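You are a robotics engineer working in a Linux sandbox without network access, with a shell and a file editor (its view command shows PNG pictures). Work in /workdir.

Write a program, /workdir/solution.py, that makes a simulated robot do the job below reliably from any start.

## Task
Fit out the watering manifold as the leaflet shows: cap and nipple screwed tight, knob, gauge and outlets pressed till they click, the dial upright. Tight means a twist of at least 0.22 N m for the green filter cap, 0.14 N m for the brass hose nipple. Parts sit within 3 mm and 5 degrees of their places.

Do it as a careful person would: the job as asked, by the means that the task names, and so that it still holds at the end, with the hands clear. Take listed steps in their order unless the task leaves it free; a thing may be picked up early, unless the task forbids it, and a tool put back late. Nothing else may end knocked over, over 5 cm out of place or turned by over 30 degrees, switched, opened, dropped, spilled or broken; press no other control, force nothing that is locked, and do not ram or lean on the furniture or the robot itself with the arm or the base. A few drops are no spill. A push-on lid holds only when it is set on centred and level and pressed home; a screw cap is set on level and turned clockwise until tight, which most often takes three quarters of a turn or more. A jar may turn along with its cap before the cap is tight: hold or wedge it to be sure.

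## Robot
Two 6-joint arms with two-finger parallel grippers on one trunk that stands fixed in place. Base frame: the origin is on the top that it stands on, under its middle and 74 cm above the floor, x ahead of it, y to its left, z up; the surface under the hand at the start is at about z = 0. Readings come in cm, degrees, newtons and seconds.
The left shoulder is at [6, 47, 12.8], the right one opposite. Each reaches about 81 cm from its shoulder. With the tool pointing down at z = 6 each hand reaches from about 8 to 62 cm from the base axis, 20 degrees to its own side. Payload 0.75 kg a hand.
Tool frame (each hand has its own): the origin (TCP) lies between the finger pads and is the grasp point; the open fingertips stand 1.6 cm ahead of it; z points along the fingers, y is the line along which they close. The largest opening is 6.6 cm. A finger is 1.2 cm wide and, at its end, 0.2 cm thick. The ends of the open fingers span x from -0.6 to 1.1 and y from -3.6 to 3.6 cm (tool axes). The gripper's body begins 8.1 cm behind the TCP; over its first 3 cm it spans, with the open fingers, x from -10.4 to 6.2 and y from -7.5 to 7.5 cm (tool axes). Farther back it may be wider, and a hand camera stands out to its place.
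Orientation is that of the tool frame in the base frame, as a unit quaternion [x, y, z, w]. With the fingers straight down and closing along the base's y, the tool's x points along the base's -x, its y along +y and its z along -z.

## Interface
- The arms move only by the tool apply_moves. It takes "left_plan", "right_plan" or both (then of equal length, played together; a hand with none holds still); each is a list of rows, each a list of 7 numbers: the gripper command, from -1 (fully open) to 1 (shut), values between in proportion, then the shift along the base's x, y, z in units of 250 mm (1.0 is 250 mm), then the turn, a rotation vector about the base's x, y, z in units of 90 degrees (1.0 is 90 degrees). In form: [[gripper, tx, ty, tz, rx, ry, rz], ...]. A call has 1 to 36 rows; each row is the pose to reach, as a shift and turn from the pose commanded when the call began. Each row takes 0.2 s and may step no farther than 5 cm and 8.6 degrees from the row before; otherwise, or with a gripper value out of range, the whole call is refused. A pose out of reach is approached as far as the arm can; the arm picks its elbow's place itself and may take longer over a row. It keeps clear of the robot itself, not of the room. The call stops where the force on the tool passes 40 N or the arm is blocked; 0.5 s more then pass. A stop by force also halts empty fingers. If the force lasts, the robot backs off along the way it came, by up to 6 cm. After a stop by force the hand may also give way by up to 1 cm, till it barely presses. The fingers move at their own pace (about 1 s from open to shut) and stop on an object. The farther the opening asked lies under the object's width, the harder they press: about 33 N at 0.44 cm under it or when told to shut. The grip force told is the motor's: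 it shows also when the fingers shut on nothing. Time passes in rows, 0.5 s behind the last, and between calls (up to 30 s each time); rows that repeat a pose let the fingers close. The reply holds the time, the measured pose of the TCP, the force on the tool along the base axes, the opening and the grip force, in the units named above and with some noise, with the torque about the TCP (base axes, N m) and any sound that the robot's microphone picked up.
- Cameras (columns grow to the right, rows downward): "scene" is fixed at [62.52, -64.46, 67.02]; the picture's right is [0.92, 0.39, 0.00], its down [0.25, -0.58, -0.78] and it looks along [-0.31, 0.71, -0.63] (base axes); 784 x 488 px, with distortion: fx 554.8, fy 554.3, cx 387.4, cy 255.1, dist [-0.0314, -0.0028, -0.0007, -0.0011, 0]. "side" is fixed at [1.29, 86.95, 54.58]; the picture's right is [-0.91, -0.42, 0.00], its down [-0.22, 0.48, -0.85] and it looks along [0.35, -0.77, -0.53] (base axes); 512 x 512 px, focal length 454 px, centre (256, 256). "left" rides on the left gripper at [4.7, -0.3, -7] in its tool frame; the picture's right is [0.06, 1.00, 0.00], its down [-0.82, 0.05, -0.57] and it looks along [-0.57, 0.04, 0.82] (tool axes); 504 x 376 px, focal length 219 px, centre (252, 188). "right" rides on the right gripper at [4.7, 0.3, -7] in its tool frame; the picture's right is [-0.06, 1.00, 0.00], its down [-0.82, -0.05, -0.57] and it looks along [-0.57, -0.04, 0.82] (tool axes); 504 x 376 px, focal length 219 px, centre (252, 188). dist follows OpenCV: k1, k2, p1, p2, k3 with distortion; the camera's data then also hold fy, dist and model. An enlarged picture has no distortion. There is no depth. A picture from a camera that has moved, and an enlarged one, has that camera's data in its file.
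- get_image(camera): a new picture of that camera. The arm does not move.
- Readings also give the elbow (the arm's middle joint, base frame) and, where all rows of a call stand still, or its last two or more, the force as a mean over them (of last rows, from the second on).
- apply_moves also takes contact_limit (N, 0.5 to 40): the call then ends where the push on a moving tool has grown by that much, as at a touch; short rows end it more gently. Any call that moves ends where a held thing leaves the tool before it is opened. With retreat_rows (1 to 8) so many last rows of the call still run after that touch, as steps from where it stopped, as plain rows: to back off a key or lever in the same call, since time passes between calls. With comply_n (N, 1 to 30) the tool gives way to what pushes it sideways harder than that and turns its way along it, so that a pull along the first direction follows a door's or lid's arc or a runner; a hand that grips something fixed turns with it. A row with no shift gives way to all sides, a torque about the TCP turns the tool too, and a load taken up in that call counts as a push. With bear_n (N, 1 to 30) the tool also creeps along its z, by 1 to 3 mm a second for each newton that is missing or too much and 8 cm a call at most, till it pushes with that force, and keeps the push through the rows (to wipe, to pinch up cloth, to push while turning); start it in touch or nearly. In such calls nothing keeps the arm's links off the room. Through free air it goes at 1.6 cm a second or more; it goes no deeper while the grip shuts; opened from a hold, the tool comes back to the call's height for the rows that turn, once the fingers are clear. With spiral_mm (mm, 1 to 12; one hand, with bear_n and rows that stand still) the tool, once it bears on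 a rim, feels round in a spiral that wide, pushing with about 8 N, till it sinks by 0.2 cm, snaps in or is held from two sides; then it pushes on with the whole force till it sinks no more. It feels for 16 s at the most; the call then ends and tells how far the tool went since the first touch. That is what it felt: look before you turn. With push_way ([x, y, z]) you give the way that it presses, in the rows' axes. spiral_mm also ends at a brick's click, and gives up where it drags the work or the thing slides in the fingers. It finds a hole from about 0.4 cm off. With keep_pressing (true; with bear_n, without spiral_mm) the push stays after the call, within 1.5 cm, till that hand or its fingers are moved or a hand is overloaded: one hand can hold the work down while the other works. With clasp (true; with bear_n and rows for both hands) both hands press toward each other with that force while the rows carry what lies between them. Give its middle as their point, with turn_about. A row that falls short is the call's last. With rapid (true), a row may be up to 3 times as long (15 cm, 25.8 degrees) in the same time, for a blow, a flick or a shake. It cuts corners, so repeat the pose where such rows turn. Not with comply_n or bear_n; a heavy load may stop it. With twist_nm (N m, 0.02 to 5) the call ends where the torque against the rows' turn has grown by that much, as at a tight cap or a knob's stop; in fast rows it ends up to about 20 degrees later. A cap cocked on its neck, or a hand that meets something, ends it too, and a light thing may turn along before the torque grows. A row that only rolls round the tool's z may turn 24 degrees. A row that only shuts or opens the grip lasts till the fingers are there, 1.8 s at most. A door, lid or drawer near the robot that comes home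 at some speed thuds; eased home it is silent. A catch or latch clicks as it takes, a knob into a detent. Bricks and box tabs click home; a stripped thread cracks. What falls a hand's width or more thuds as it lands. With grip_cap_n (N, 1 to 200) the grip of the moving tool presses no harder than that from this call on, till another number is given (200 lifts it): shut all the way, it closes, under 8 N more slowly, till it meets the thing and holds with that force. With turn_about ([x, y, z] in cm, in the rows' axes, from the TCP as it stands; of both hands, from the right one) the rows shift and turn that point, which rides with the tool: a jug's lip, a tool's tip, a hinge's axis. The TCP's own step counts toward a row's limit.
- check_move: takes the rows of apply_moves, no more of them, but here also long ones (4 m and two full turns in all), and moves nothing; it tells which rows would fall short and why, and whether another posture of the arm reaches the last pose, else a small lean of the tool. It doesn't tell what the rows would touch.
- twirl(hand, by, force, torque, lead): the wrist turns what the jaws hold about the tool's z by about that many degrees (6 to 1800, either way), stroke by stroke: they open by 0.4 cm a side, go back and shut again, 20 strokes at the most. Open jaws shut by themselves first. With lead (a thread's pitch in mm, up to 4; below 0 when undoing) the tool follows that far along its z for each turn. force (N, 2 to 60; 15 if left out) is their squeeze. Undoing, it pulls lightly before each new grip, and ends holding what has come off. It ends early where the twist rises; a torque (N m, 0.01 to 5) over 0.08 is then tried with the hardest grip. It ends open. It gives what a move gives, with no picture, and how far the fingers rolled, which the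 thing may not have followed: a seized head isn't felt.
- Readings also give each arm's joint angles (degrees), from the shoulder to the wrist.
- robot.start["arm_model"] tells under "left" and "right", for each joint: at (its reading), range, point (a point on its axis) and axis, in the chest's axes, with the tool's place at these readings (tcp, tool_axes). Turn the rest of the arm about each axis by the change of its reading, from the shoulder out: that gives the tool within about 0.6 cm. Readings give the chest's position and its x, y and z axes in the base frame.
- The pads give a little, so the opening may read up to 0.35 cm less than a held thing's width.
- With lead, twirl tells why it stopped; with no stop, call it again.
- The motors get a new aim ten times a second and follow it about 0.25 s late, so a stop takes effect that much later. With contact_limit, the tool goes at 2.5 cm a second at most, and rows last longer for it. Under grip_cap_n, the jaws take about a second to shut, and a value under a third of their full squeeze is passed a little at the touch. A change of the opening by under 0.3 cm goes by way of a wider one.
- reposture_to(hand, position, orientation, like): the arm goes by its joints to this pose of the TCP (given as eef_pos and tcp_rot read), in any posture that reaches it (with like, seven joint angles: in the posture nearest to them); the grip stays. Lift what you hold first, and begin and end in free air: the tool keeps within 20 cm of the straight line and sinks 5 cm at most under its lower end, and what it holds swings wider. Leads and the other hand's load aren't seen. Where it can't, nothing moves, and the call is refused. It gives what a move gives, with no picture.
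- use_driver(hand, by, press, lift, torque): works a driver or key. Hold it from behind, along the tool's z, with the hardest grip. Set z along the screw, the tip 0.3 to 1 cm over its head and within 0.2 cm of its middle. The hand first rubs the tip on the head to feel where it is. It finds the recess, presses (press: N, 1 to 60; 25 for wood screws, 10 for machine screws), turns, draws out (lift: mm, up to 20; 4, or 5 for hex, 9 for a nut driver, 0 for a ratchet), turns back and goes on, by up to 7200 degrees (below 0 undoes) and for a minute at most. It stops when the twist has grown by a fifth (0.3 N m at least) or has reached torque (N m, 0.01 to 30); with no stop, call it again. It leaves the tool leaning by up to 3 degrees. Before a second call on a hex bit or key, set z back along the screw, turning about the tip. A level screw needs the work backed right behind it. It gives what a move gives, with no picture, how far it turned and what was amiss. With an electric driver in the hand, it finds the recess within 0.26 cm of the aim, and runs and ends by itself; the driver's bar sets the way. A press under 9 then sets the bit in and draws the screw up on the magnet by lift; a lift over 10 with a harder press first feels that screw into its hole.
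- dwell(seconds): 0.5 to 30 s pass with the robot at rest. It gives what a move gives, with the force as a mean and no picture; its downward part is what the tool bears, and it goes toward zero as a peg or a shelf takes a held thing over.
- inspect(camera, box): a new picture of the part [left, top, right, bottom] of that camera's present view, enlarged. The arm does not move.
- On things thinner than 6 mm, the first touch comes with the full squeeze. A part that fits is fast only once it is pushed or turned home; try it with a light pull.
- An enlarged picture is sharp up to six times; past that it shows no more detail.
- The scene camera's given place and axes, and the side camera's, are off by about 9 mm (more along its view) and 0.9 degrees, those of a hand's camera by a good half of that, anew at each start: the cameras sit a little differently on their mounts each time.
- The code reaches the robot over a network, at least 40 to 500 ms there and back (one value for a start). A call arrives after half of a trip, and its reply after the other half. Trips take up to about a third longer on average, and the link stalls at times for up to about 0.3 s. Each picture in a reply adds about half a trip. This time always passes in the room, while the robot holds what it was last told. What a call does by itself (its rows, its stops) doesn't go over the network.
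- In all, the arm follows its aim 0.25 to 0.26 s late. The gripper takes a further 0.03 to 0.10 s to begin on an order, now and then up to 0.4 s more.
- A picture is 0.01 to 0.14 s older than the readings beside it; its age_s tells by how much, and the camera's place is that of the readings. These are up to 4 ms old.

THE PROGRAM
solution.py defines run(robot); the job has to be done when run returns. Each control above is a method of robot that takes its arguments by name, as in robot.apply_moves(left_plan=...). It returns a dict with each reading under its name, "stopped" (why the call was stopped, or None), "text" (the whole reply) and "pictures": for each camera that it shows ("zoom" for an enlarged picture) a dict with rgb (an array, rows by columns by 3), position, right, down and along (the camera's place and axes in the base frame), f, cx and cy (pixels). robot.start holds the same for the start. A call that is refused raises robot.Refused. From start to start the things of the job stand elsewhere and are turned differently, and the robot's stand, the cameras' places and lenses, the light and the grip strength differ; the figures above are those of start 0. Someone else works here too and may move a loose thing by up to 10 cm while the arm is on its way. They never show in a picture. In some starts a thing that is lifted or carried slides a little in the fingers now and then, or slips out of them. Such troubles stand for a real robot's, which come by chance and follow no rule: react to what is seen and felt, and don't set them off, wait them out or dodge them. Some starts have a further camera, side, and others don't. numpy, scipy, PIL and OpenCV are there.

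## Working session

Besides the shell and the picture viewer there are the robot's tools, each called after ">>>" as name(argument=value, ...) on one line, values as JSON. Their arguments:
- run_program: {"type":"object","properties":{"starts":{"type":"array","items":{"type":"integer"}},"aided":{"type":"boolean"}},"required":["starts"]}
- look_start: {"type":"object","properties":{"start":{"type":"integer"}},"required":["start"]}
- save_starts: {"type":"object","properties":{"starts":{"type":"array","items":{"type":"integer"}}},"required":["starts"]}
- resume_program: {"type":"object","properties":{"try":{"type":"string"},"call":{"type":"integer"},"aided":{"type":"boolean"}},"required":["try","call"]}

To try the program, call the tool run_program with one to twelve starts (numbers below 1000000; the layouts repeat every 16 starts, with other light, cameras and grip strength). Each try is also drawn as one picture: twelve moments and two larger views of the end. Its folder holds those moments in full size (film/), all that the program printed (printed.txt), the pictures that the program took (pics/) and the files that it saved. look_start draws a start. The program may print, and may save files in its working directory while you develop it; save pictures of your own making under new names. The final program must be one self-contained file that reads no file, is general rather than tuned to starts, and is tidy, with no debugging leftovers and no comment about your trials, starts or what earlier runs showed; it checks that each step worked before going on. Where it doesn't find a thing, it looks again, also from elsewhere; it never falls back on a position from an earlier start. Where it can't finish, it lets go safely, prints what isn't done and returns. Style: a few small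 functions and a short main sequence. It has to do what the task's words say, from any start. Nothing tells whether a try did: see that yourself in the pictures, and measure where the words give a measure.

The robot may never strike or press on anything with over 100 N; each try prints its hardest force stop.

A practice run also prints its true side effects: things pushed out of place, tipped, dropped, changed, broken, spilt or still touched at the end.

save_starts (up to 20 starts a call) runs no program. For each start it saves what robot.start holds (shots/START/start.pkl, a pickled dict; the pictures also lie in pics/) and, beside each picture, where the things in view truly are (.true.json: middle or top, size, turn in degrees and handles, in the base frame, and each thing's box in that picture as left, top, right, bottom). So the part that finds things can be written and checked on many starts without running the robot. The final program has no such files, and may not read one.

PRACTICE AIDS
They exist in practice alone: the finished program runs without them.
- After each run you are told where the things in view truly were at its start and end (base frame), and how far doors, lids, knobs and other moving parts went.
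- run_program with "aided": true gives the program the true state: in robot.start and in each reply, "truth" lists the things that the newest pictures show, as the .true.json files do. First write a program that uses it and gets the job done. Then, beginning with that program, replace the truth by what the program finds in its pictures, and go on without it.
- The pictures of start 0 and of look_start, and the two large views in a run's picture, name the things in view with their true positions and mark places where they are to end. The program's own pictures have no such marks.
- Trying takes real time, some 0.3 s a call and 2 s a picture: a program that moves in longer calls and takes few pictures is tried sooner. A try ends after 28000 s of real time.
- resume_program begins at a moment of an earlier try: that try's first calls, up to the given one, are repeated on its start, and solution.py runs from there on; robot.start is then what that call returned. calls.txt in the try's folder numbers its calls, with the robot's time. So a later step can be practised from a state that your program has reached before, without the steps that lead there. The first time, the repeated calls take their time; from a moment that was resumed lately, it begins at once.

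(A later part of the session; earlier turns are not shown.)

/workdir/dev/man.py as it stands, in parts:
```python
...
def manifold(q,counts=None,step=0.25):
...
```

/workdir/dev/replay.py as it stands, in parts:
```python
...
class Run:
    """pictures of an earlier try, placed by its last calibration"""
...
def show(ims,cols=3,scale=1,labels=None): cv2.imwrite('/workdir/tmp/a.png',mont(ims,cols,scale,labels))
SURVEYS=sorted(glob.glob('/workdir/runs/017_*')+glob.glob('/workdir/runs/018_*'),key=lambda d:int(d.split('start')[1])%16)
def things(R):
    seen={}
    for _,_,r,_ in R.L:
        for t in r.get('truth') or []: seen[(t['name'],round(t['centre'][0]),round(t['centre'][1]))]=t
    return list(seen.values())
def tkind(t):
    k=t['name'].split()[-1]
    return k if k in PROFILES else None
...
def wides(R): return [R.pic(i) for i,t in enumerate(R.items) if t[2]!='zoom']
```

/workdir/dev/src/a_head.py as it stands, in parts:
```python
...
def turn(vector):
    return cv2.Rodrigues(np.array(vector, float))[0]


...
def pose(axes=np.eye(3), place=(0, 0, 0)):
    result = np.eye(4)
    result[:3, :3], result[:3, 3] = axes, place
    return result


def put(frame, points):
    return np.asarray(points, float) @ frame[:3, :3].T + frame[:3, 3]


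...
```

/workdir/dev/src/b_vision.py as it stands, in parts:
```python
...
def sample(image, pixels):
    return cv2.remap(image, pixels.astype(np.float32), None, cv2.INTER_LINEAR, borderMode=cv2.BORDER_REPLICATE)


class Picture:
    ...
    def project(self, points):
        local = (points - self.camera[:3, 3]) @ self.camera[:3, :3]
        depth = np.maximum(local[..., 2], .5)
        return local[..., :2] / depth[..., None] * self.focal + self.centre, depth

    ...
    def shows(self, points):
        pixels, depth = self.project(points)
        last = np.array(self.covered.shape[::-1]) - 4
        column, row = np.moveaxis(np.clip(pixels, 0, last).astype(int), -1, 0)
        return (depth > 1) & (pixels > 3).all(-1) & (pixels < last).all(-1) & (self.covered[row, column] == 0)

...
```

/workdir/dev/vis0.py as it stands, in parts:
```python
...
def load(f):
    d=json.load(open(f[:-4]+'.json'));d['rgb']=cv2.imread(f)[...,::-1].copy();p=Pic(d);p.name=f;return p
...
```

View /workdir/start0/pics/000_scene.png

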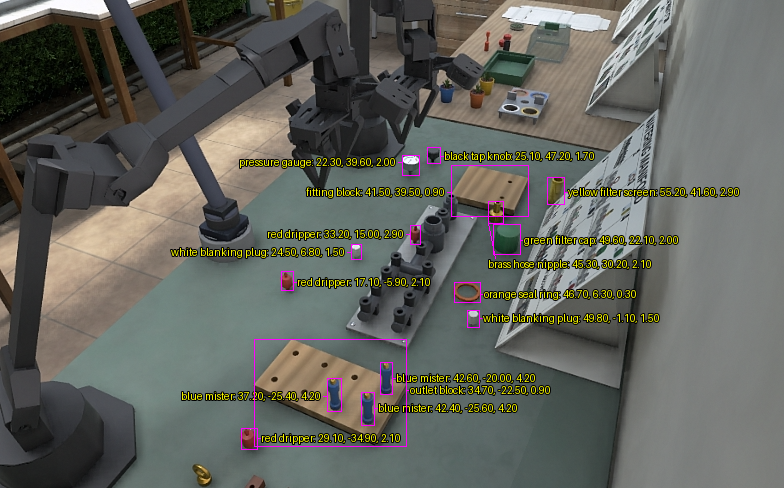

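```bash
cd /workdir; ls; ls runs | head -120 | tr '\n' ' '; ls shots | tr '\n' ' '; ls tmp | head -80 | tr '\n' ' '; cat dev/mont.py; cat dev/v7.py dev/v5.py
```

```text
__pycache__
dev
pics
runs
shots
solution.py
start0
tmp
002_start0 003_start0 004_start0 005_start0 005_start1 005_start2 006_start0 006_start10 006_start13 006_start2 007_start0 007_start13 007_start2 008_start0 008_start1 008_start10 008_start15 008_start3 008_start5 009_start3 009_start4 010_start3 010_start4 011_start12 011_start3 011_start6 011_start7 011_start8 011_start9 014_start12 015_start12 016_start12 017_start20 017_start27 017_start32 017_start33 017_start34 017_start35 017_start37 017_start38 017_start39 017_start40 017_start41 017_start42 018_start15 018_start28 018_start29 018_start46 0 1 10 11 12 13 14 15 16 17 18 19 2 20 21 22 23 24 25 26 27 28 29 3 30 31 32 33 34 35 36 37 38 39 4 40 41 42 43 44 45 46 47 48 49 5 50 51 52 53 54 55 6 7 8 9 a.png b.png ba1.pkl ba2.pkl closeups.pkl col.pkl dial.pkl fing.pkl mv.pkl scenes0.png scenes1.png scenes2.png scenes3.png votes_start15.pkl votes_start20.pkl votes_start27.pkl votes_start28.pkl votes_start29.pkl votes_start32.pkl votes_start33.pkl votes_start34.pkl votes_start35.pkl votes_start37.pkl votes_start38.pkl votes_start39.pkl votes_start40.pkl votes_start41.pkl votes_start42.pkl votes_start46.pkl import cv2,numpy as np,glob,sys
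def mont(ims,cols=3,scale=1,labels=None):
    h=max(i.shape[0] for i in ims);w=max(i.shape[1] for i in ims)
    out=np.zeros((h*((len(ims)+cols-1)//cols),w*cols,3),np.uint8)
    for k,i in enumerate(ims):
        y,x=h*(k//cols),w*(k%cols)
        out[y:y+i.shape[0],x:x+i.shape[1]]=i
        if labels: cv2.putText(out,labels[k],(x+4,y+14),0,0.45,(0,255,255),1,cv2.LINE_AA)
    return cv2.resize(out,None,fx=scale,fy=scale,interpolation=cv2.INTER_AREA if scale<1 else cv2.INTER_CUBIC)
if __name__=='__main__':
    cols=int(sys.argv[1]);scale=float(sys.argv[2]);fs=sys.argv[3:]
    cv2.imwrite('/workdir/tmp/a.png',mont([cv2.imread(f) for f in fs],cols,scale,[f.split('/')[-1][:-4] for f in fs]))
from replay import *
import re
D=[]
for s in (3,6,7,8,9,12):
    R=Run(f'011_start{s}'); c=int(re.search(r'== gauge.*call (\d+)',open(R.d+'/say.txt').read()).group(1))
    idx=[i for i,t in enumerate(R.items) if t[6]>c][:6]
    for i in idx:
        p=R.pic(i); t=[t for t in p.truth or [] if t['name'].endswith('gauge')]
        if not t: continue
        W,sh,H=locate(SHAPES['gauge'],tframe(t[0]),[p],(.01,.01,.001,1.5,1.5,.5))
        if sh>.6: D.append((s,p,W,t[0]['yaw']))
ims=[]
g=np.mgrid[-2:2:160j,-2:2:160j]
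for s,p,W,yaw in D:
    pts=put(W,np.dstack([-g[0],-g[1],0*g[0]+3.9]))
    ims.append(sample(p.rgb,p.project(pts)[0])[...,::-1])
show(ims,10,1.2,['%d %d'%(d[0],d[3]) for d in D])
for d in D: d[1].arm=None
pickle.dump(D,open('/workdir/tmp/dial.pkl','wb'))
from replay import *
ims=[]
for s in ('35','40','15','27'):
    V=pickle.load(open(f'/workdir/tmp/votes_start{s}.pkl','rb'))
    for a in (V['white'][...,3],V['orange'][...,0],V['dark'][...,3],V['wood'][...,2]):
        ims.append(cv2.applyColorMap(np.uint8(np.float32(a)[::-1,::-1]*255),cv2.COLORMAP_INFERNO))
show(ims,4,1.9)
```

```bash
cd /workdir/dev; cat > w1.py <<'EOF'
from replay import *
for d in SURVEYS:
    R=Run(d); T=things(R)
    print('---',d[-7:], int(d.split('start')[1])%16, R.cal.manifold[:3,3])
    print('; '.join('%s %s%s%s'%(t['name'].split()[-1] if tkind(t) else t['name'],np.round(t['centre'][:2]).astype(int).tolist(), (' z%.1f'%t['foot_top_z'][0] if t.get('foot_top_z') and t['foot_top_z'][0]>.1 else ''), (' tilt%d'%t['tilt'] if t.get('tilt',0)>3 else '')) for t in T if tkind(t) or 'block' in t['name'] or 'leaflet' in t['name']))
print([ (t['name'],t['size']) for t in T if not tkind(t)])
EOF
python3 w1.py
```

```text
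--- start32 0 [36.48  9.08  0.01]
screen [55, 42]; ring [47, 6]; cap [50, 22]; nipple [45, 30]; knob [25, 47]; gauge [22, 40]; plug [24, 7]; plug [50, -1]; dripper [33, 15] z0.8; dripper [29, -35]; dripper [17, -6]; mister [37, -25] z0.6; mister [43, -20] z0.6; mister [42, -26] z0.6; outlet block [35, -22]; fitting block [42, 40]; manifold leaflet [64, 16]
--- start33 1 [36.54  4.09  0.04]
screen [18, 15]; ring [50, 12]; cap [32, 19] z0.8; nipple [24, 34]; knob [51, 5]; gauge [56, 31]; plug [21, -10]; plug [45, 6]; dripper [36, -8] z0.8; dripper [26, -18]; dripper [23, -5]; mister [40, -32] z0.6; mister [46, -26] z0.6; mister [46, -32] z0.6; outlet block [38, -29]; fitting block [42, 34]; manifold leaflet [64, 4]
--- start34 2 [36.44  9.08  0.14]
screen [47, 24]; ring [31, 54]; cap [21, 18]; nipple [41, 30] tilt61; knob [59, 44]; gauge [45, 14]; plug [25, -7]; plug [22, -1]; dripper [48, -1]; dripper [14, -5]; dripper [24, -13]; mister [41, -26] z0.6; mister [46, -20] z0.6; mister [46, -26] z0.6; outlet block [38, -23]; fitting block [39, 38]; manifold leaflet [63, 12]
--- start35 3 [30.66 -0.82 -0.04]
screen [21, -6]; ring [22, 36]; cap [13, 22]; nipple [44, -7]; knob [35, 1] z0.8; gauge [51, 44]; plug [22, -2]; plug [17, -32]; dripper [30, -24]; dripper [12, -24]; dripper [13, 0]; mister [42, -37] z0.6; mister [45, -30] z0.6; mister [47, -35] z0.6; fitting block [36, 30]; manifold leaflet [58, -1]; outlet block [39, -35]
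--- start20 4 [35.83  4.23 -0.09]
screen [61, 25]; ring [13, 4]; cap [20, 20]; nipple [18, 41]; knob [32, 12] z0.8; gauge [50, 4]; plug [41, -40]; plug [24, 4]; dripper [54, -34]; dripper [12, -28]; dripper [24, -2]; mister [38, -28] z0.6; mister [45, -26] z0.6; mister [43, -30] z0.6; outlet block [37, -25]; fitting block [42, 34]; manifold leaflet [64, -3]
--- start37 5 [36.09 14.09 -0.13]
screen [46, 17]; ring [24, 22]; cap [48, 41] tilt26; nipple [54, 47]; knob [18, 34]; gauge [21, 10]; plug [24, 2]; plug [51, -1]; dripper [23, -2]; dripper [36, -9]; dripper [51, -26]; mister [40, -19] z0.6; mister [45, -13] z0.6; mister [45, -19] z0.6; outlet block [38, -16]; manifold leaflet [64, 14]; fitting block [38, 48]
--- start38 6 [36.94 -1.75 -0.17]
screen [29, -17]; ring [22, 12]; cap [41, 9] z0.8; nipple [18, 27]; knob [26, 33]; gauge [50, 4]; plug [47, -7]; plug [18, -18]; dripper [28, -2]; dripper [58, -27]; dripper [42, -25]; mister [36, -37] z0.6; mister [42, -31] z0.6; mister [42, -37] z0.6; outlet block [34, -34]; manifold leaflet [64, 4]
--- start39 7 [36.45 -1.49  0.24]
screen [44, 9]; ring [16, 35]; cap [19, 16]; nipple [50, -5]; knob [41, 19]; gauge [48, 35]; plug [27, -7]; plug [22, -20]; dripper [8, -26]; dripper [34, 1] z0.8; dripper [25, 2]; mister [38, -38] z0.6; mister [43, -33] z0.6; mister [43, -39] z0.6; outlet block [35, -35]; fitting block [40, 33]; manifold leaflet [64, -1]
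--- start40 8 [36.62 -0.58  0.07]
screen [15, 28]; ring [40, 46]; cap [36, 40]; nipple [32, -2] z0.8; knob [47, 16]; gauge [46, -4]; plug [38, -23]; plug [14, -11]; dripper [59, -35]; dripper [42, -19] z0.8; dripper [47, -23]; mister [33, -36] z0.6; mister [37, -30] z0.6; mister [38, -35] z0.6; outlet block [30, -33]; manifold leaflet [62, -3]; fitting block [42, 30]
--- start41 9 [31.54  3.94  0.1 ]
screen [25, 24]; ring [21, 41]; cap [43, 16]; nipple [17, 10]; knob [19, 16]; gauge [55, 30]; plug [8, -12]; plug [14, -13]; dripper [45, -33]; dripper [43, 2]; dripper [48, -28]; mister [36, -27] z0.6; mister [41, -21] z0.6; mister [41, -27] z0.6; outlet block [33, -24]; fitting block [36, 34]; manifold leaflet [59, 4]
--- start42 10 [31.32 -5.89 -0.16]
screen [7, 34]; ring [31, 26]; cap [21, 4]; nipple [59, 31] tilt107; knob [16, 15]; gauge [35, 12] z0.8; plug [20, -19]; plug [11, -29]; dripper [31, -18] z0.8; dripper [52, -35]; dripper [32, -50]; mister [37, -36] z0.6; mister [41, -30] z0.6; mister [42, -35] z0.6; outlet block [34, -33]; manifold leaflet [58, -5]; fitting block [47, 26]
--- start27 11 [31.95 -5.97  0.05]
screen [47, 32]; ring [17, -4]; cap [27, 35]; nipple [40, 17] z1.8; knob [46, 2]; gauge [22, 18]; plug [19, -16]; plug [6, -25]; dripper [44, -23] tilt90; dripper [44, -4]; dripper [14, -27]; mister [43, -42] z0.6; mister [49, -37] z0.6; mister [48, -43] z0.6; fitting block [34, 21]; manifold leaflet [59, -7]; outlet block [41, -39]
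--- start28 12 [31.52  4.22  0.08]
screen [20, 26]; ring [32, 50]; cap [16, 20]; nipple [49, 34]; knob [23, 34]; gauge [43, 3]; plug [45, -12]; plug [10, -32]; dripper [25, -7]; dripper [41, -15]; dripper [42, -8]; mister [35, -32] z0.6; mister [42, -28] z0.6; mister [40, -33] z0.6; manifold leaflet [60, 4]; fitting block [36, 34]; outlet block [33, -29]
--- start29 13 [36.16  9.27  0.04]
screen [22, 16]; ring [22, 0]; cap [46, 14] tilt90; nipple [29, 12]; knob [46, 26]; gauge [19, 38]; plug [48, -32]; plug [34, -36]; dripper [32, -2] z0.8; dripper [17, 7]; dripper [22, -9]; mister [42, -23] z0.6; mister [47, -17] z0.6; mister [48, -22] z0.6; outlet block [40, -20]; manifold leaflet [62, 10]; fitting block [42, 40]
--- start46 14 [31.26  3.88 -0.  ]
screen [12, 35]; ring [18, 3]; cap [22, 13]; nipple [20, 23]; knob [50, 33]; gauge [44, 17]; plug [19, -25]; plug [20, -9]; dripper [43, -15]; dripper [10, -1]; dripper [24, -23]; mister [42, -33] z0.6; mister [50, -30] z0.6; mister [47, -35] z0.6; fitting block [36, 34]; manifold leaflet [58, 7]; outlet block [41, -29]
--- start15 15 [35.82 14.39 -0.15]
screen [25, 15]; ring [60, 43]; cap [50, 29]; nipple [20, 39]; knob [32, 56]; gauge [47, 14]; plug [27, -16]; plug [12, -16]; dripper [24, 9]; dripper [42, -3] z0.8; dripper [23, -2]; mister [44, -20] z0.6; mister [49, -14] z0.6; mister [49, -20] z0.6; outlet block [41, -17]; fitting block [42, 44]; manifold leaflet [64, 14]
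[('outlet block', [10.0, 20.0, 1.8]), ('fitting block', [14.0, 14.0, 1.8]), ('eye nut', [2.8, 1.7, 3.7]), ('slat basket floor', [13.4, 13.4, 9.7]), ('manifold leaflet', [42.0, 19.3, 26.5]), ('eye nut', [2.8, 1.7, 3.7]), ('dark slat', [13.4, 1.6, 1.5]), ('dark slat', [13.4, 1.6, 1.5]), ('dark slat', [13.4, 1.6, 1.5])]
```

```bash
cd /workdir; ls shots/0 shots/0/pics; python3 - <<'EOF'
import json
d=json.load(open('/workdir/shots/0/pics/000_scene.true.json'))
print(json.dumps(d)[:2500])
EOF
```

```text
shots/0:
pics
start.pkl

shots/0/pics:
000_left.json
000_left.png
000_left.true.json
000_right.json
000_right.png
000_right.true.json
000_scene.json
000_scene.png
000_scene.true.json
000_side.json
000_side.png
000_side.true.json
{"time_s": 0.0, "things": [{"name": "yellow filter screen", "centre": [55.2, 41.6, 2.9], "size": [2.4, 2.4, 5.8], "yaw": 117.0, "tilt": 0, "foot_top_z": [0.0, 5.8], "box": [547, 177, 564, 204]}, {"name": "orange seal ring", "centre": [46.7, 6.3, 0.3], "size": [4.6, 4.6, 0.5], "yaw": -47.0, "tilt": 0, "foot_top_z": [0.0, 0.5], "box": [454, 282, 480, 302]}, {"name": "green filter cap", "centre": [49.6, 22.1, 2.0], "size": [4.7, 4.7, 4.0], "yaw": -143.0, "tilt": 0, "foot_top_z": [0.0, 4.0], "box": [493, 224, 520, 254]}, {"name": "brass hose nipple", "centre": [45.3, 30.2, 2.1], "size": [2.9, 2.9, 4.2], "yaw": -180.0, "tilt": 0, "foot_top_z": [0.0, 4.2], "box": [488, 201, 503, 223]}, {"name": "black tap knob", "centre": [25.1, 47.2, 1.7], "size": [3.0, 3.0, 3.3], "yaw": -12.0, "tilt": 0, "foot_top_z": [0.0, 3.3], "box": [427, 147, 440, 163]}, {"name": "pressure gauge", "centre": [22.3, 39.6, 2.0], "size": [4.0, 4.0, 3.9], "yaw": 48.0, "tilt": 0, "foot_top_z": [0.0, 3.9], "box": [402, 155, 419, 175]}, {"name": "white blanking plug", "centre": [24.5, 6.8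, 1.5], "size": [1.6, 1.6, 3.0], "yaw": 36.0, "tilt": 0, "foot_top_z": [0.0, 3.0], "box": [351, 244, 361, 259]}, {"name": "white blanking plug", "centre": [49.8, -1.1, 1.5], "size": [1.6, 1.6, 3.0], "yaw": -78.0, "tilt": 0, "foot_top_z": [0.0, 3.0], "box": [467, 310, 479, 327]}, {"name": "red dripper", "centre": [33.2, 15.0, 2.9], "size": [1.9, 1.9, 4.1], "yaw": -123.0, "tilt": 0, "foot_top_z": [0.8, 4.9], "box": [410, 225, 420, 244]}, {"name": "red dripper", "centre": [29.1, -34.9, 2.1], "size": [1.9, 1.9, 4.1], "yaw": -47.0, "tilt": 0, "foot_top_z": [0.0, 4.1], "box": [241, 428, 257, 449]}, {"name": "red dripper", "centre": [17.1, -5.9, 2.1], "size": [1.9, 1.9, 4.1], "yaw": -129.0, "tilt": 0, "foot_top_z": [0.0, 4.1], "box": [281, 271, 293, 290]}, {"name": "blue mister", "centre": [37.2, -25.4, 4.2], "size": [1.6, 1.6, 7.1], "yaw": -92.0, "tilt": 0, "foot_top_z": [0.6, 7.7], "box": [327, 378, 341, 411]}, {"name": "blue mister", "centre": [42.6, -20.0, 4.2], "size": [1.6, 1.6, 7.1], "yaw": -92.0, "tilt": 0, "foot_top_z": [0.6, 7.7], "box": [380, 362, 392, 394]}, {"name": "blue mister", "centre": [42.4, -25.6, 4.2], "size": [1.6, 1.6, 7.1], "yaw": -92.0, "tilt": 0, "foot_top_z": [0.6, 7.7], "box": [361, 392, 374, 425]}, {"name": "outlet block", "centre": [34.7, -22.5, 0.9], "size": [10.0, 20.0, 1.8], "yaw": -92.0, "tilt": 0, "foot_top_z": [0.0, 1.8], "box": [254, 339, 406, 446]}, {"name": "fitting block", "centre
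```

View /workdir/tmp/scenes0.png

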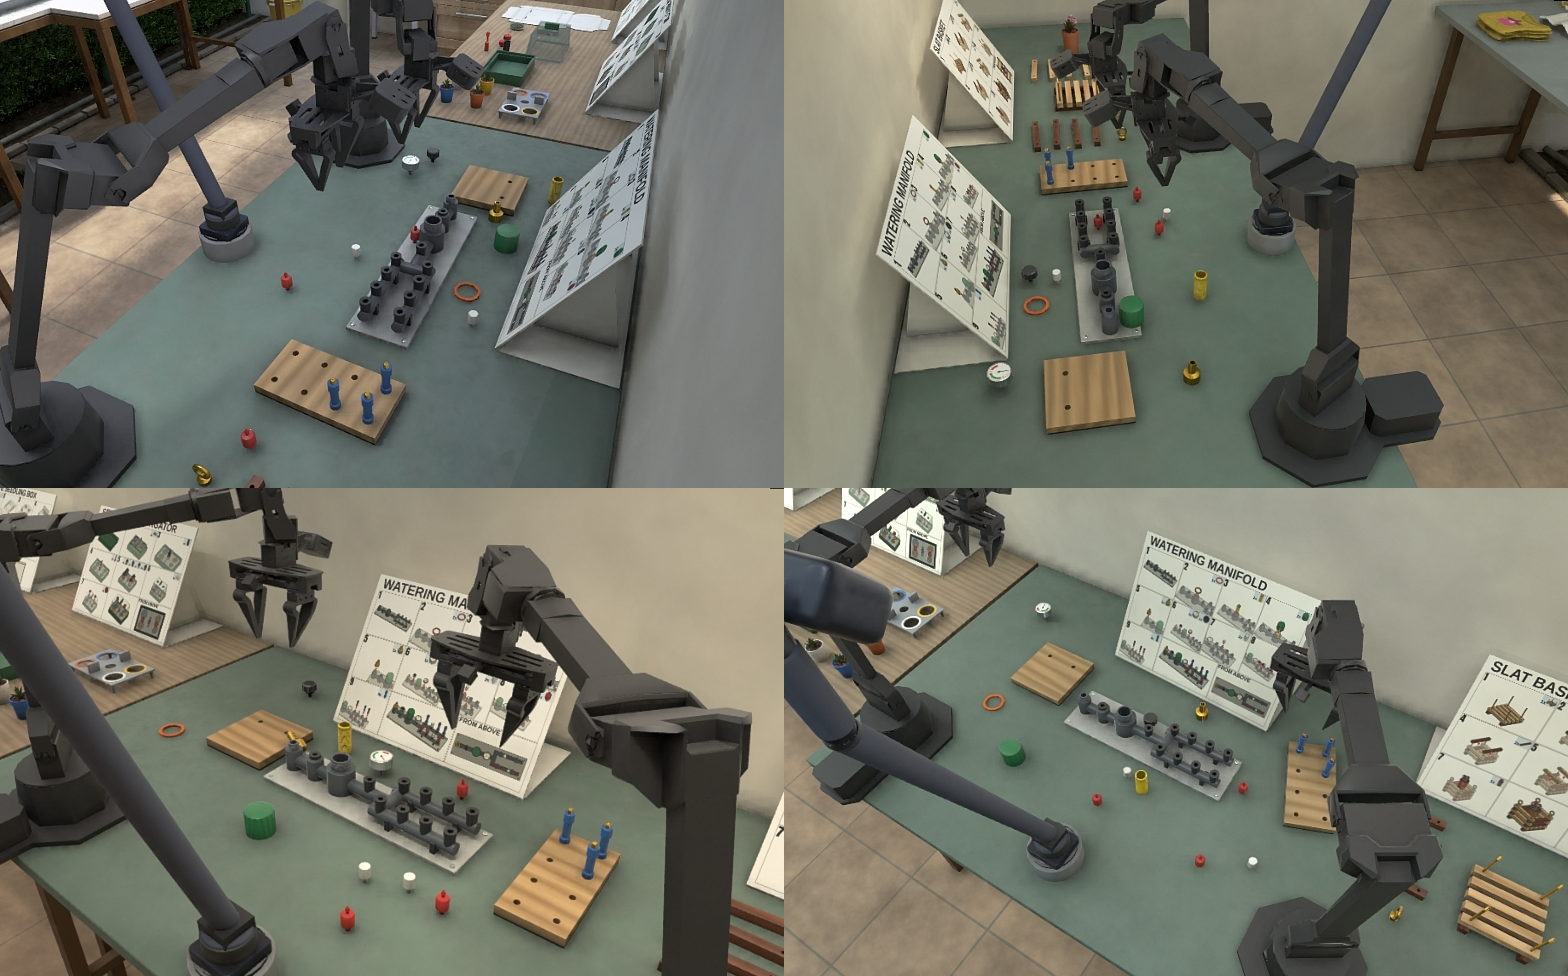

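```bash
cd /workdir/dev; cat > w2.py <<'EOF'
from replay import *
ims=[];lab=[]
g=np.mgrid[1:0:90j,1:-1:300j]
for d in SURVEYS:
    R=Run(d); T=things(R); P=wides(R)
    lf=[t for t in T if t['name']=='manifold leaflet'][0]
    F=pose(turn(radians(lf['yaw']+90)*Z),(*lf['centre'][:2],0))@pose(place=(-9.65,0,0))
    s=g[0]*.33; pts=put(F,np.dstack([15.3*s,g[1]*11-10,.2+26.3*s]))
    p=max(P,key=lambda p:p.shows(pts).mean()*10-norm(p.camera[:3,3]-pts[45,150])/30)
    ims.append(sample(p.rgb,p.project(pts)[0])[...,::-1]);lab.append(d[-2:])
show(ims,4,1.3,lab)
EOF
python3 w2.py
```

```text
(no output)
```

View /workdir/tmp/a.png

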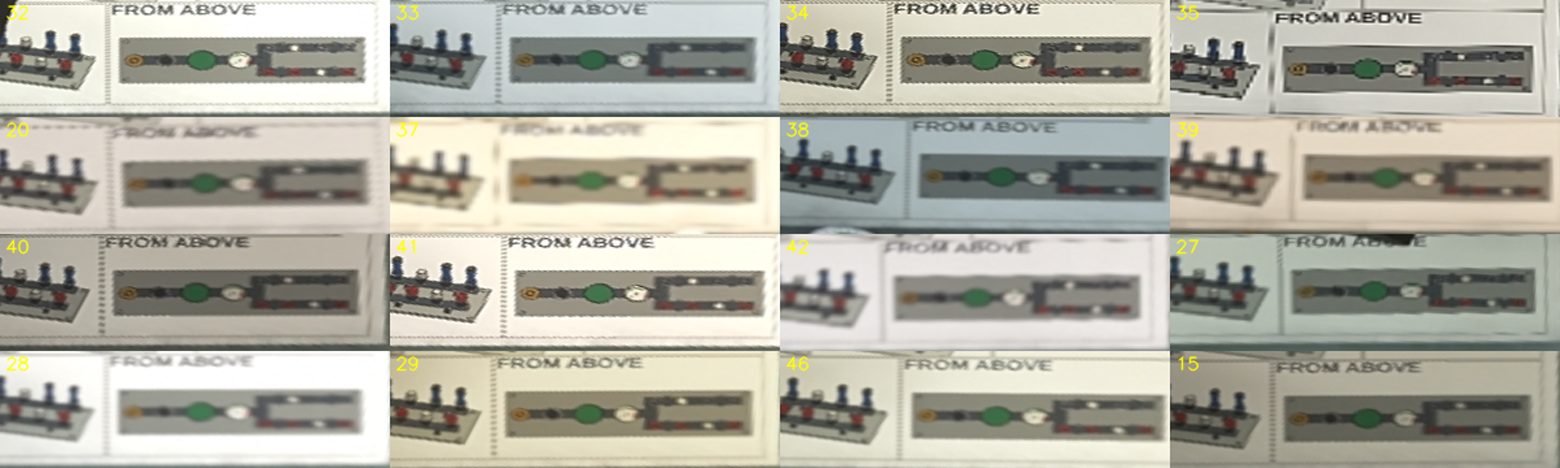

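```bash
cd /workdir/dev; python3 - <<'EOF'
import pickle,glob
for d in ('014','015','016'):
    L=pickle.load(open(f'/workdir/runs/{d}_start12/log.pkl','rb'))
    for n,k,r,p in L:
        if n=='twirl':
            print(d,k,{a:b for a,b in r.items() if not a.startswith(('left_','right_','chest','truth','text'))},r['left_width'],r['left_joint angles'][-1],r['left_eef_pos'],r['left_moment'])
            print('    ',[l for l in r['text'].split('\n') if l.startswith('stop')])
S=set()
for i in range(56):
    s=pickle.load(open(f'/workdir/shots/{i}/start.pkl','rb'))
    for c in ('left','right'):
        p=s['pictures'][c]; S.add((tuple(sorted(p)),p['rgb'].shape,round(p['f'],-1)))
print(S)
EOF
grep -A7 '== \(dripper\|gauge\|screen\|ring\)' /workdir/runs/011_start9/say.txt | cut -c1-220 | head -20; grep -B1 -A1 snap /workdir/runs/011_start9/say.txt | cut -c1-200 | head -24
```

```text
== ring left 1.9 [0. 0.] call 64 113.2
check ['stopped', 'text', 'every row is in reach', 'truth', 'pictures'] every row is in reach
measure ring 0.98 [-0.06  0.02  0.74] T[21.1, 41.3] tilt 0 yaw -23.0 z[0.0, 0.5]
measure ring 0.97 [ 0.01  0.01 -0.11] T[21.1, 41.3] tilt 0 yaw -23.0 z[0.0, 0.5]
settle 4 [ 0.06  0.04 -0.03] -0.03
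grip 0.0 21.5 T[21.0, 42.3] tilt 0 yaw -27.0 z[0.0, 0.5]

== screen left 0.2 [345.  10.] call 77 139.4
check ['stopped', 'text', 'every row is in reach', 'truth', 'pictures'] every row is in reach
measure screen 0.73 [-0. -0.  0.] T[25.1, 24.3] tilt 0 yaw -97.0 z[0.0, 5.8]
measure screen 0.76 [ 0.08 -0.04 -0.06] T[25.1, 24.3] tilt 0 yaw -97.0 z[0.0, 5.8]
settle 3 [-0.05 -0.02  0.  ] 0.17
grip 2.29 28.5 T[25.1, 24.4] tilt 0 yaw -97.0 z[0.0, 5.8]
settle 1 [ 0.13 -0.27  1.82]
held 0.83 [-0.36 -0.05  0.06] [-0.05  0.05 -0.03] man 0.75 [ 0.01 -0.    0.03] w 2.29 T[31.6, 10.2] tilt 0 yaw -91.0 z[9.4, 15.2]
--
== gauge left 0.4 [ 0. 10.] call 257 450.1
check ['stopped', 'text', 'every row is in reach', 'truth', 'pictures'] every row is in reach
measure gauge 0.89 [ 0.1  -0.01  0.11] T[54.6, 30.0] tilt 0 yaw 17.0 z[0.0, 3.9]
measure gauge 0.88 [-0.02  0.01  0.13] T[54.6, 30.0] tilt 0 yaw 17.0 z[0.0, 3.9]
4 [0.13 0.02 0.67] t445 F[0.62, -0.58, 3.33] M[0.15, 0.01, -0.06] w2.85 [] T[31.5, 16.3] tilt 2 yaw -90.0 z[4.9, 8.3]
8 [ 0.18 -0.08 -0.08] t447 F[-0.48, 0.98, 9.84] M[0.15, -0.08, -0.02] w2.84 ['heard: snap'] T[31.5, 16.2] tilt 0 yaw -90.0 z[4.2, 7.5]
t450 F[1.4, -1.3, -4.0] M[-0.15, -0.03, 0.03] w3.86 []
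--
4 [0.07 0.05 0.23] t505 F[1.23, 0.87, 3.62] M[-0.15, 0.16, -0.03] w1.45 ['stops so far: 1, the hardest at 54 N'] T[34.5, -4.4] tilt 0 yaw 75.0 z[4.6, 7.7]
8 [ 0.13 -0.   -0.22] t507 F[-0.22, -0.69, 10.39] M[-0.13, 0.08, 0.0] w1.45 ['heard: snap', 'stops so far: 1, the hardest at 54 N'] T[34.5, -4.4] tilt 0 yaw 76.0 z[4.2, 7.2]
t511 F[0.0, 0.3, -5.2] M[0.15, -0.16, 0.02] w2.36 ['stops so far: 1, the hardest at 54 N']
--
4 [ 0.1  -0.    0.42] t539 F[0.85, 1.22, 3.61] M[-0.17, 0.08, -0.02] w1.45 ['stops so far: 1, the hardest at 54 N'] T[28.5, -8.6] tilt 1 yaw 149.0 z[4.8, 7.9]
8 [ 0.14 -0.03 -0.21] t541 F[0.18, -0.32, 10.18] M[-0.15, 0.15, -0.05] w1.45 ['heard: snap', 'stops so far: 1, the hardest at 54 N'] T[28.5, -8.6] tilt 1 yaw 149.0 z[4.2, 7.2]
t544 F[0.9, 0.3, -5.0] M[0.16, -0.14, 0.03] w2.35 ['stops so far: 1, the hardest at 54 N']
--
4 [ 0.04 -0.03  0.26] t577 F[1.61, 2.33, 3.27] M[-0.12, 0.13, -0.02] w1.75 ['stops so far: 1, the hardest at 54 N'] T[28.5, -0.2] tilt 1 yaw 0.0 z[4.5, 8.6]
8 [ 0.08 -0.01 -0.05] t579 F[0.04, 0.63, 10.54] M[-0.09, 0.08, -0.03] w1.75 ['heard: snap', 'stops so far: 1, the hardest at 54 N'] T[28.5, -0.2] tilt 0 yaw -1.0 z[4.2, 8.3]
t583 F[0.9, 1.0, -5.0] M[0.17, -0.1, 0.03] w2.68 ['stops so far: 1, the hardest at 54 N']
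--
4 [-0.01  0.07  1.02] t712 F[1.14, 2.35, 6.25] M[0.07, -0.04, 0.03] w1.45 ['stops so far: 2, the hardest at 54 N'] T[34.5, -0.1] tilt 1 yaw -90.0 z[5.0, 12.1]
spiral [-0.04  0.05  0.23] t714 F[0.81, 1.46, 7.54] M[-0.03, 0.21, -0.04] w1.45 ['the right tool went since the first touch: [0.0, -0.05, -0.07]', 'heard: snap', 'stops so far: 2, the hardest at 54 N'
t717 F[-8.1, -14.1, -4.6] M[0.15, -0.1, 0.0] w2.34 ['stops so far: 2, the hardest at 54 N']
--
4 [-0.04  0.01  0.6 ] t750 F[1.55, 2.27, 3.42] M[-0.14, 0.13, -0.05] w1.46 ['stops so far: 2, the hardest at 54 N'] T[34.5, -8.6] tilt 1 yaw -91.0 z[4.7, 11.9]
8 [0.09 0.05 0.07] t752 F[0.05, 0.27, 9.85] M[-0.09, 0.1, -0.02] w1.46 ['heard: snap', 'stops so far: 2, the hardest at 54 N'] T[34.5, -8.6] tilt 0 yaw -91.0 z[4.2, 11.3]
t756 F[0.9, 0.2, -4.5] M[0.12, -0.2, 0.02] w2.37 ['stops so far: 2, the hardest at 54 N']
--Traceback (most recent call last):
  File "<stdin>", line 3, in <module>
FileNotFoundError: [Errno 2] No such file or directory: '/workdir/runs/014_start12/log.pkl'
```

```bash
cd /workdir/dev; ls ../runs/014_start12 ../runs/016_start12; for d in 014 015 016; do cut -c1-420 ../runs/${d}_start12/printed.txt | head -14; cut -c1-420 ../runs/${d}_start12/say.txt 2>/dev/null| head -14; done; python3 - <<'EOF'
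import pickle,glob
S=set()
for i in range(56):
    s=pickle.load(open(f'/workdir/shots/{i}/start.pkl','rb'))
    for c in ('left','right'):
        p=s['pictures'][c]; S.add((tuple(sorted(p)),p['rgb'].shape,round(p['f'],-1)))
print(S)
EOF
```

```text
../runs/014_start12:
calls.txt
film
film.png
pics
printed.txt
solution.py

../runs/016_start12:
calls.txt
film
film.png
pics
printed.txt
solution.py
['stopped', 'text', 'time_s', 'left_eef_pos', 'left_tcp_rot', 'left_force', 'left_mean force', 'left_moment', 'left_width', 'left_finger_force', 'left_joint angles', 'left_elbow', 'right_eef_pos', 'right_tcp_rot', 'right_force', 'right_mean force', 'right_moment', 'right_width', 'right_finger_force', 'right_joint angles', 'right_elbow', "left joints allow a turn about the tool's z of", 'chest position', 'chest axes',
start 204.4 [31.57, 10.14, 9.17] [1.1, -2.1, 14.0] [0.38, 0.27, -0.01] 4.54 [55.7, 20.6, 0.0, 88.1, -0.9, 70.3, 63.5] [] ['stopped', 'text', 'time_s', 'truth', 'pictures', 'arm_model'] [(-90.0, 0, [6.3, 10.3])]
twirl 360 0.3 232.6 [31.24, 10.06, 9.38] [2.9, -3.2, 2.5] [0.2, 0.06, -0.04] 6.61 [56.1, 20.6, 0.0, 87.7, -1.0, 71.3, -115.1] ['fingers rolled: 360.0', 'strokes: 3'] ['stopped', 'text', 'time_s', 'fingers rolled', 'strokes', 'truth', 'pictures'] [(-86.0, 0, [6.1, 10.1])]
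[(-86.0, 0, [6.1, 10.1])]
twirl 360 0.3 271.1 [31.45, 10.05, 9.66] [1.9, -2.5, 2.2] [0.19, 0.06, 0.04] 6.6 [55.9, 20.6, 0.0, 87.3, -1.0, 71.6, -114.1] ['fingers rolled: 360.0', 'strokes: 3'] ['stopped', 'text', 'time_s', 'fingers rolled', 'strokes', 'truth', 'pictures'] [(-84.0, 0, [5.9, 9.9])]
[(-84.0, 0, [5.9, 9.9])]
twirl 360 0.3 301.5 [31.4, 10.22, 9.48] [-2.8, 4.4, -1.2] [-0.19, -0.09, 0.01] 6.6 [55.7, 21.1, 0.0, 86.8, -0.8, 72.8, -113.1] ['fingers rolled: 360.0', 'strokes: 3'] ['stopped', 'text', 'time_s', 'fingers rolled', 'strokes', 'truth', 'pictures'] [(-82.0, 0, [5.7, 9.7])]
[(-82.0, 0, [5.7, 9.7])]
twirl 360 0.3 315.8 [31.59, 10.12, 9.48] [4.0, -3.9, 1.5] [0.12, 0.17, 0.03] 6.6 [55.6, 21.1, 0.0, 86.8, -0.8, 72.1, -129.4] ['fingers rolled: 8.0', 'strokes: 2', 'stopped: the twist at the wrist rose to the torque asked for'] ['stopped', 'text', 'time_s', 'fingers rolled', 'strokes', 'truth', 'pictures'] [(-98.0, 0, [5.7, 9.7])]
[(-98.0, 0, [5.7, 9.7])]
twirl 180 0.45 337.7 [31.45, 10.3, 9.44] [0.1, -0.2, 0.5] [0.07, 0.11, -0.01] 6.58 [55.4, 21.1, 0.0, 86.8, -0.3, 72.8, -19.2] ['fingers rolled: 8.0', 'strokes: 2', 'stopped: the twist at the wrist rose to the torque asked for'] ['stopped', 'text', 'time_s', 'fingers rolled', 'strokes', 'truth', 'pictures'] [(-99.0, 0, [5.7, 9.7])]
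[(-99.0, 0, [5.7, 9.7])]
twirl 180 0.7 403.6 [32.02, 9.65, 7.69] [-2.7, 2.6, 0.5] [-0.2, -0.01, 0.06] 6.61 [55.7, 24.3, 0.0, 85.3, -1.4, 71.9, -174.8] ['fingers rolled: 133.0', 'strokes: 5'] ['stopped', 'text', 'time_s', 'fingers rolled', 'strokes', 'truth', 'pictures'] [(-100.0, 0, [5.7, 9.7])]
[(-100.0, 0, [5.7, 9.7])]
['stopped', 'text', 'time_s', 'left_eef_pos', 'left_tcp_rot', 'left_force', 'left_mean force', 'left_moment', 'left_width', 'left_finger_force', 'left_joint angles', 'left_elbow', 'right_eef_pos', 'right_tcp_rot', 'right_force', 'right_mean force', 'right_moment', 'right_width', 'right_finger_force', 'right_joint angles', 'right_elbow', "left joints allow a turn about the tool's z of", 'chest position', 'chest axes',
start 292.7 [31.86, 21.04, 7.55] [0.6, -2.0, 2.6] [0.11, 0.16, 0.02] 2.8 [45.5, 6.9, 0.0, 111.7, -0.7, 59.2, 46.0] [] ['stopped', 'text', 'time_s', 'truth', 'pictures', 'arm_model'] [(61.0, 1, [5.3, 9.5])]
twirl 1440 0.16 357.6 [31.53, 20.92, 7.21] [2.6, -2.1, 1.4] [0.18, 0.09, -0.05] 4.34 [46.2, 7.4, 0.0, 111.7, -1.2, 59.3, -150.5] ['fingers rolled: 537.0', 'strokes: 9'] ['stopped', 'text', 'time_s', 'fingers rolled', 'strokes', 'truth', 'pictures'] [(-116.0, 0, [4.9, 9.1])]
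[(-116.0, 0, [4.9, 9.1])]
twirl 180 0.22 375.5 [31.52, 21.0, 7.13] [2.8, -3.3, 1.7] [0.09, 0.17, 0.1] 4.42 [46.2, 7.3, 0.0, 112.1, -1.4, 59.0, -150.1] ['fingers rolled: 180.0', 'strokes: 2'] ['stopped', 'text', 'time_s', 'fingers rolled', 'strokes', 'truth', 'pictures'] [(64.0, 0, [4.8, 9.0])]
[(64.0, 0, [4.8, 9.0])]
twirl 180 0.3 393.0 [31.49, 20.98, 7.04] [-2.1, 1.2, -0.2] [-0.1, -0.15, -0.02] 4.42 [46.3, 7.4, 0.0, 112.1, -1.4, 58.9, -150.0] ['fingers rolled: 180.0', 'strokes: 2'] ['stopped', 'text', 'time_s', 'fingers rolled', 'strokes', 'truth', 'pictures'] [(-116.0, 0, [4.7, 8.9])]
[(-116.0, 0, [4.7, 8.9])]
twirl 90 0.4 414.8 [31.49, 21.02, 7.01] [-0.9, 2.1, -2.4] [-0.1, -0.16, 0.0] 4.41 [46.2, 7.5, 0.0, 112.1, -1.5, 59.0, -119.4] ['fingers rolled: 90.0', 'strokes: 2'] ['stopped', 'text', 'time_s', 'fingers rolled', 'strokes', 'truth', 'pictures'] [(156.0, 0, [4.7, 8.9])]
[(156.0, 0, [4.7, 8.9])]
twirl 90 0.6 429.0 [31.63, 20.96, 6.97] [3.7, -2.5, 1.0] [0.12, 0.19, 0.04] 4.41 [46.0, 7.5, 0.0, 112.2, -1.3, 58.5, -149.2] ['fingers rolled: 90.0', 'strokes: 2'] ['stopped', 'text', 'time_s', 'fingers rolled', 'strokes', 'truth', 'pictures'] [(73.0, 0, [4.6, 8.8])]
[(73.0, 0, [4.6, 8.8])]
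['stopped', 'text', 'time_s', 'left_eef_pos', 'left_tcp_rot', 'left_force', 'left_mean force', 'left_moment', 'left_width', 'left_finger_force', 'left_joint angles', 'left_elbow', 'right_eef_pos', 'right_tcp_rot', 'right_force', 'right_mean force', 'right_moment', 'right_width', 'right_finger_force', 'right_joint angles', 'right_elbow', "left joints allow a turn about the tool's z of", 'chest position', 'chest axes',
start 292.7 [31.86, 21.04, 7.55] [0.6, -2.0, 2.6] [0.11, 0.16, 0.02] 2.8 [45.5, 6.9, 0.0, 111.7, -0.7, 59.2, 46.0] [] ['stopped', 'text', 'time_s', 'truth', 'pictures', 'arm_model'] [(61.0, 1, [5.3, 9.5])]
twirl 1440 0.25 357.6 [31.53, 20.92, 7.21] [2.6, -2.1, 1.4] [0.18, 0.09, -0.05] 4.34 [46.2, 7.4, 0.0, 111.7, -1.2, 59.3, -150.5] ['fingers rolled: 537.0', 'strokes: 9'] ['stopped', 'text', 'time_s', 'fingers rolled', 'strokes', 'truth', 'pictures'] [(-116.0, 0, [4.9, 9.1])]
[(-116.0, 0, [4.9, 9.1])]
twirl 720 0.25 420.9 [31.5, 21.02, 7.06] [1.9, -1.6, 0.6] [-0.01, 0.08, 0.07] 6.59 [46.3, 7.5, 0.0, 111.9, -1.6, 59.3, -12.5] ['fingers rolled: 584.0', 'strokes: 6', 'stopped: the twist at the wrist rose to the torque asked for'] ['stopped', 'text', 'time_s', 'fingers rolled', 'strokes', 'truth', 'pictures'] [(62.0, 0, [4.6, 8.8])]
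[(62.0, 0, [4.6, 8.8])]
twirl 180 0.25 435.1 [31.45, 21.26, 7.05] [-0.3, 1.4, 0.1] [0.15, 0.08, -0.05] 4.41 [46.1, 7.6, 0.0, 111.9, -1.7, 60.0, -23.5] ['fingers rolled: 11.0', 'strokes: 2', 'stopped: the twist at the wrist rose to the torque asked for'] ['stopped', 'text', 'time_s', 'fingers rolled', 'strokes', 'truth', 'pictures'] [(60.0, 0, [4.6, 8.8])]
[(60.0, 0, [4.6, 8.8])]
twirl 90 0.35 444.8 [32.4, 21.04, 7.2] [-0.3, 1.6, 0.5] [-0.08, -0.19, -0.01] 4.41 [45.2, 8.4, 0.0, 110.4, -1.3, 59.8, -114.4] ['fingers rolled: 90.0', 'strokes: 2'] ['stopped', 'text', 'time_s', 'fingers rolled', 'strokes', 'truth', 'pictures'] [(60.0, 0, [4.6, 8.8])]
[(60.0, 0, [4.6, 8.8])]
twirl 90 0.6 489.9 [32.13, 20.76, 6.21] [3.5, -6.9, -2.3] [-0.05, -0.12, 0.04] 2.86 [45.4, 9.0, 0.0, 111.7, -0.6, 57.4, -150.8] ['fingers rolled: 44.0', 'strokes: 4', 'stopped: the arm has no room for the strokes'] ['stopped', 'text', 'time_s', 'fingers rolled', 'strokes', 'truth', 'pictures'] [(60.0, 0, [4.6, 8.8])]
[(60.0, 0, [4.6, 8.8])]
{(('age_s', 'along', 'cx', 'cy', 'down', 'f', 'position', 'rgb', 'right'), (376, 504, 3), 220.0)}
```

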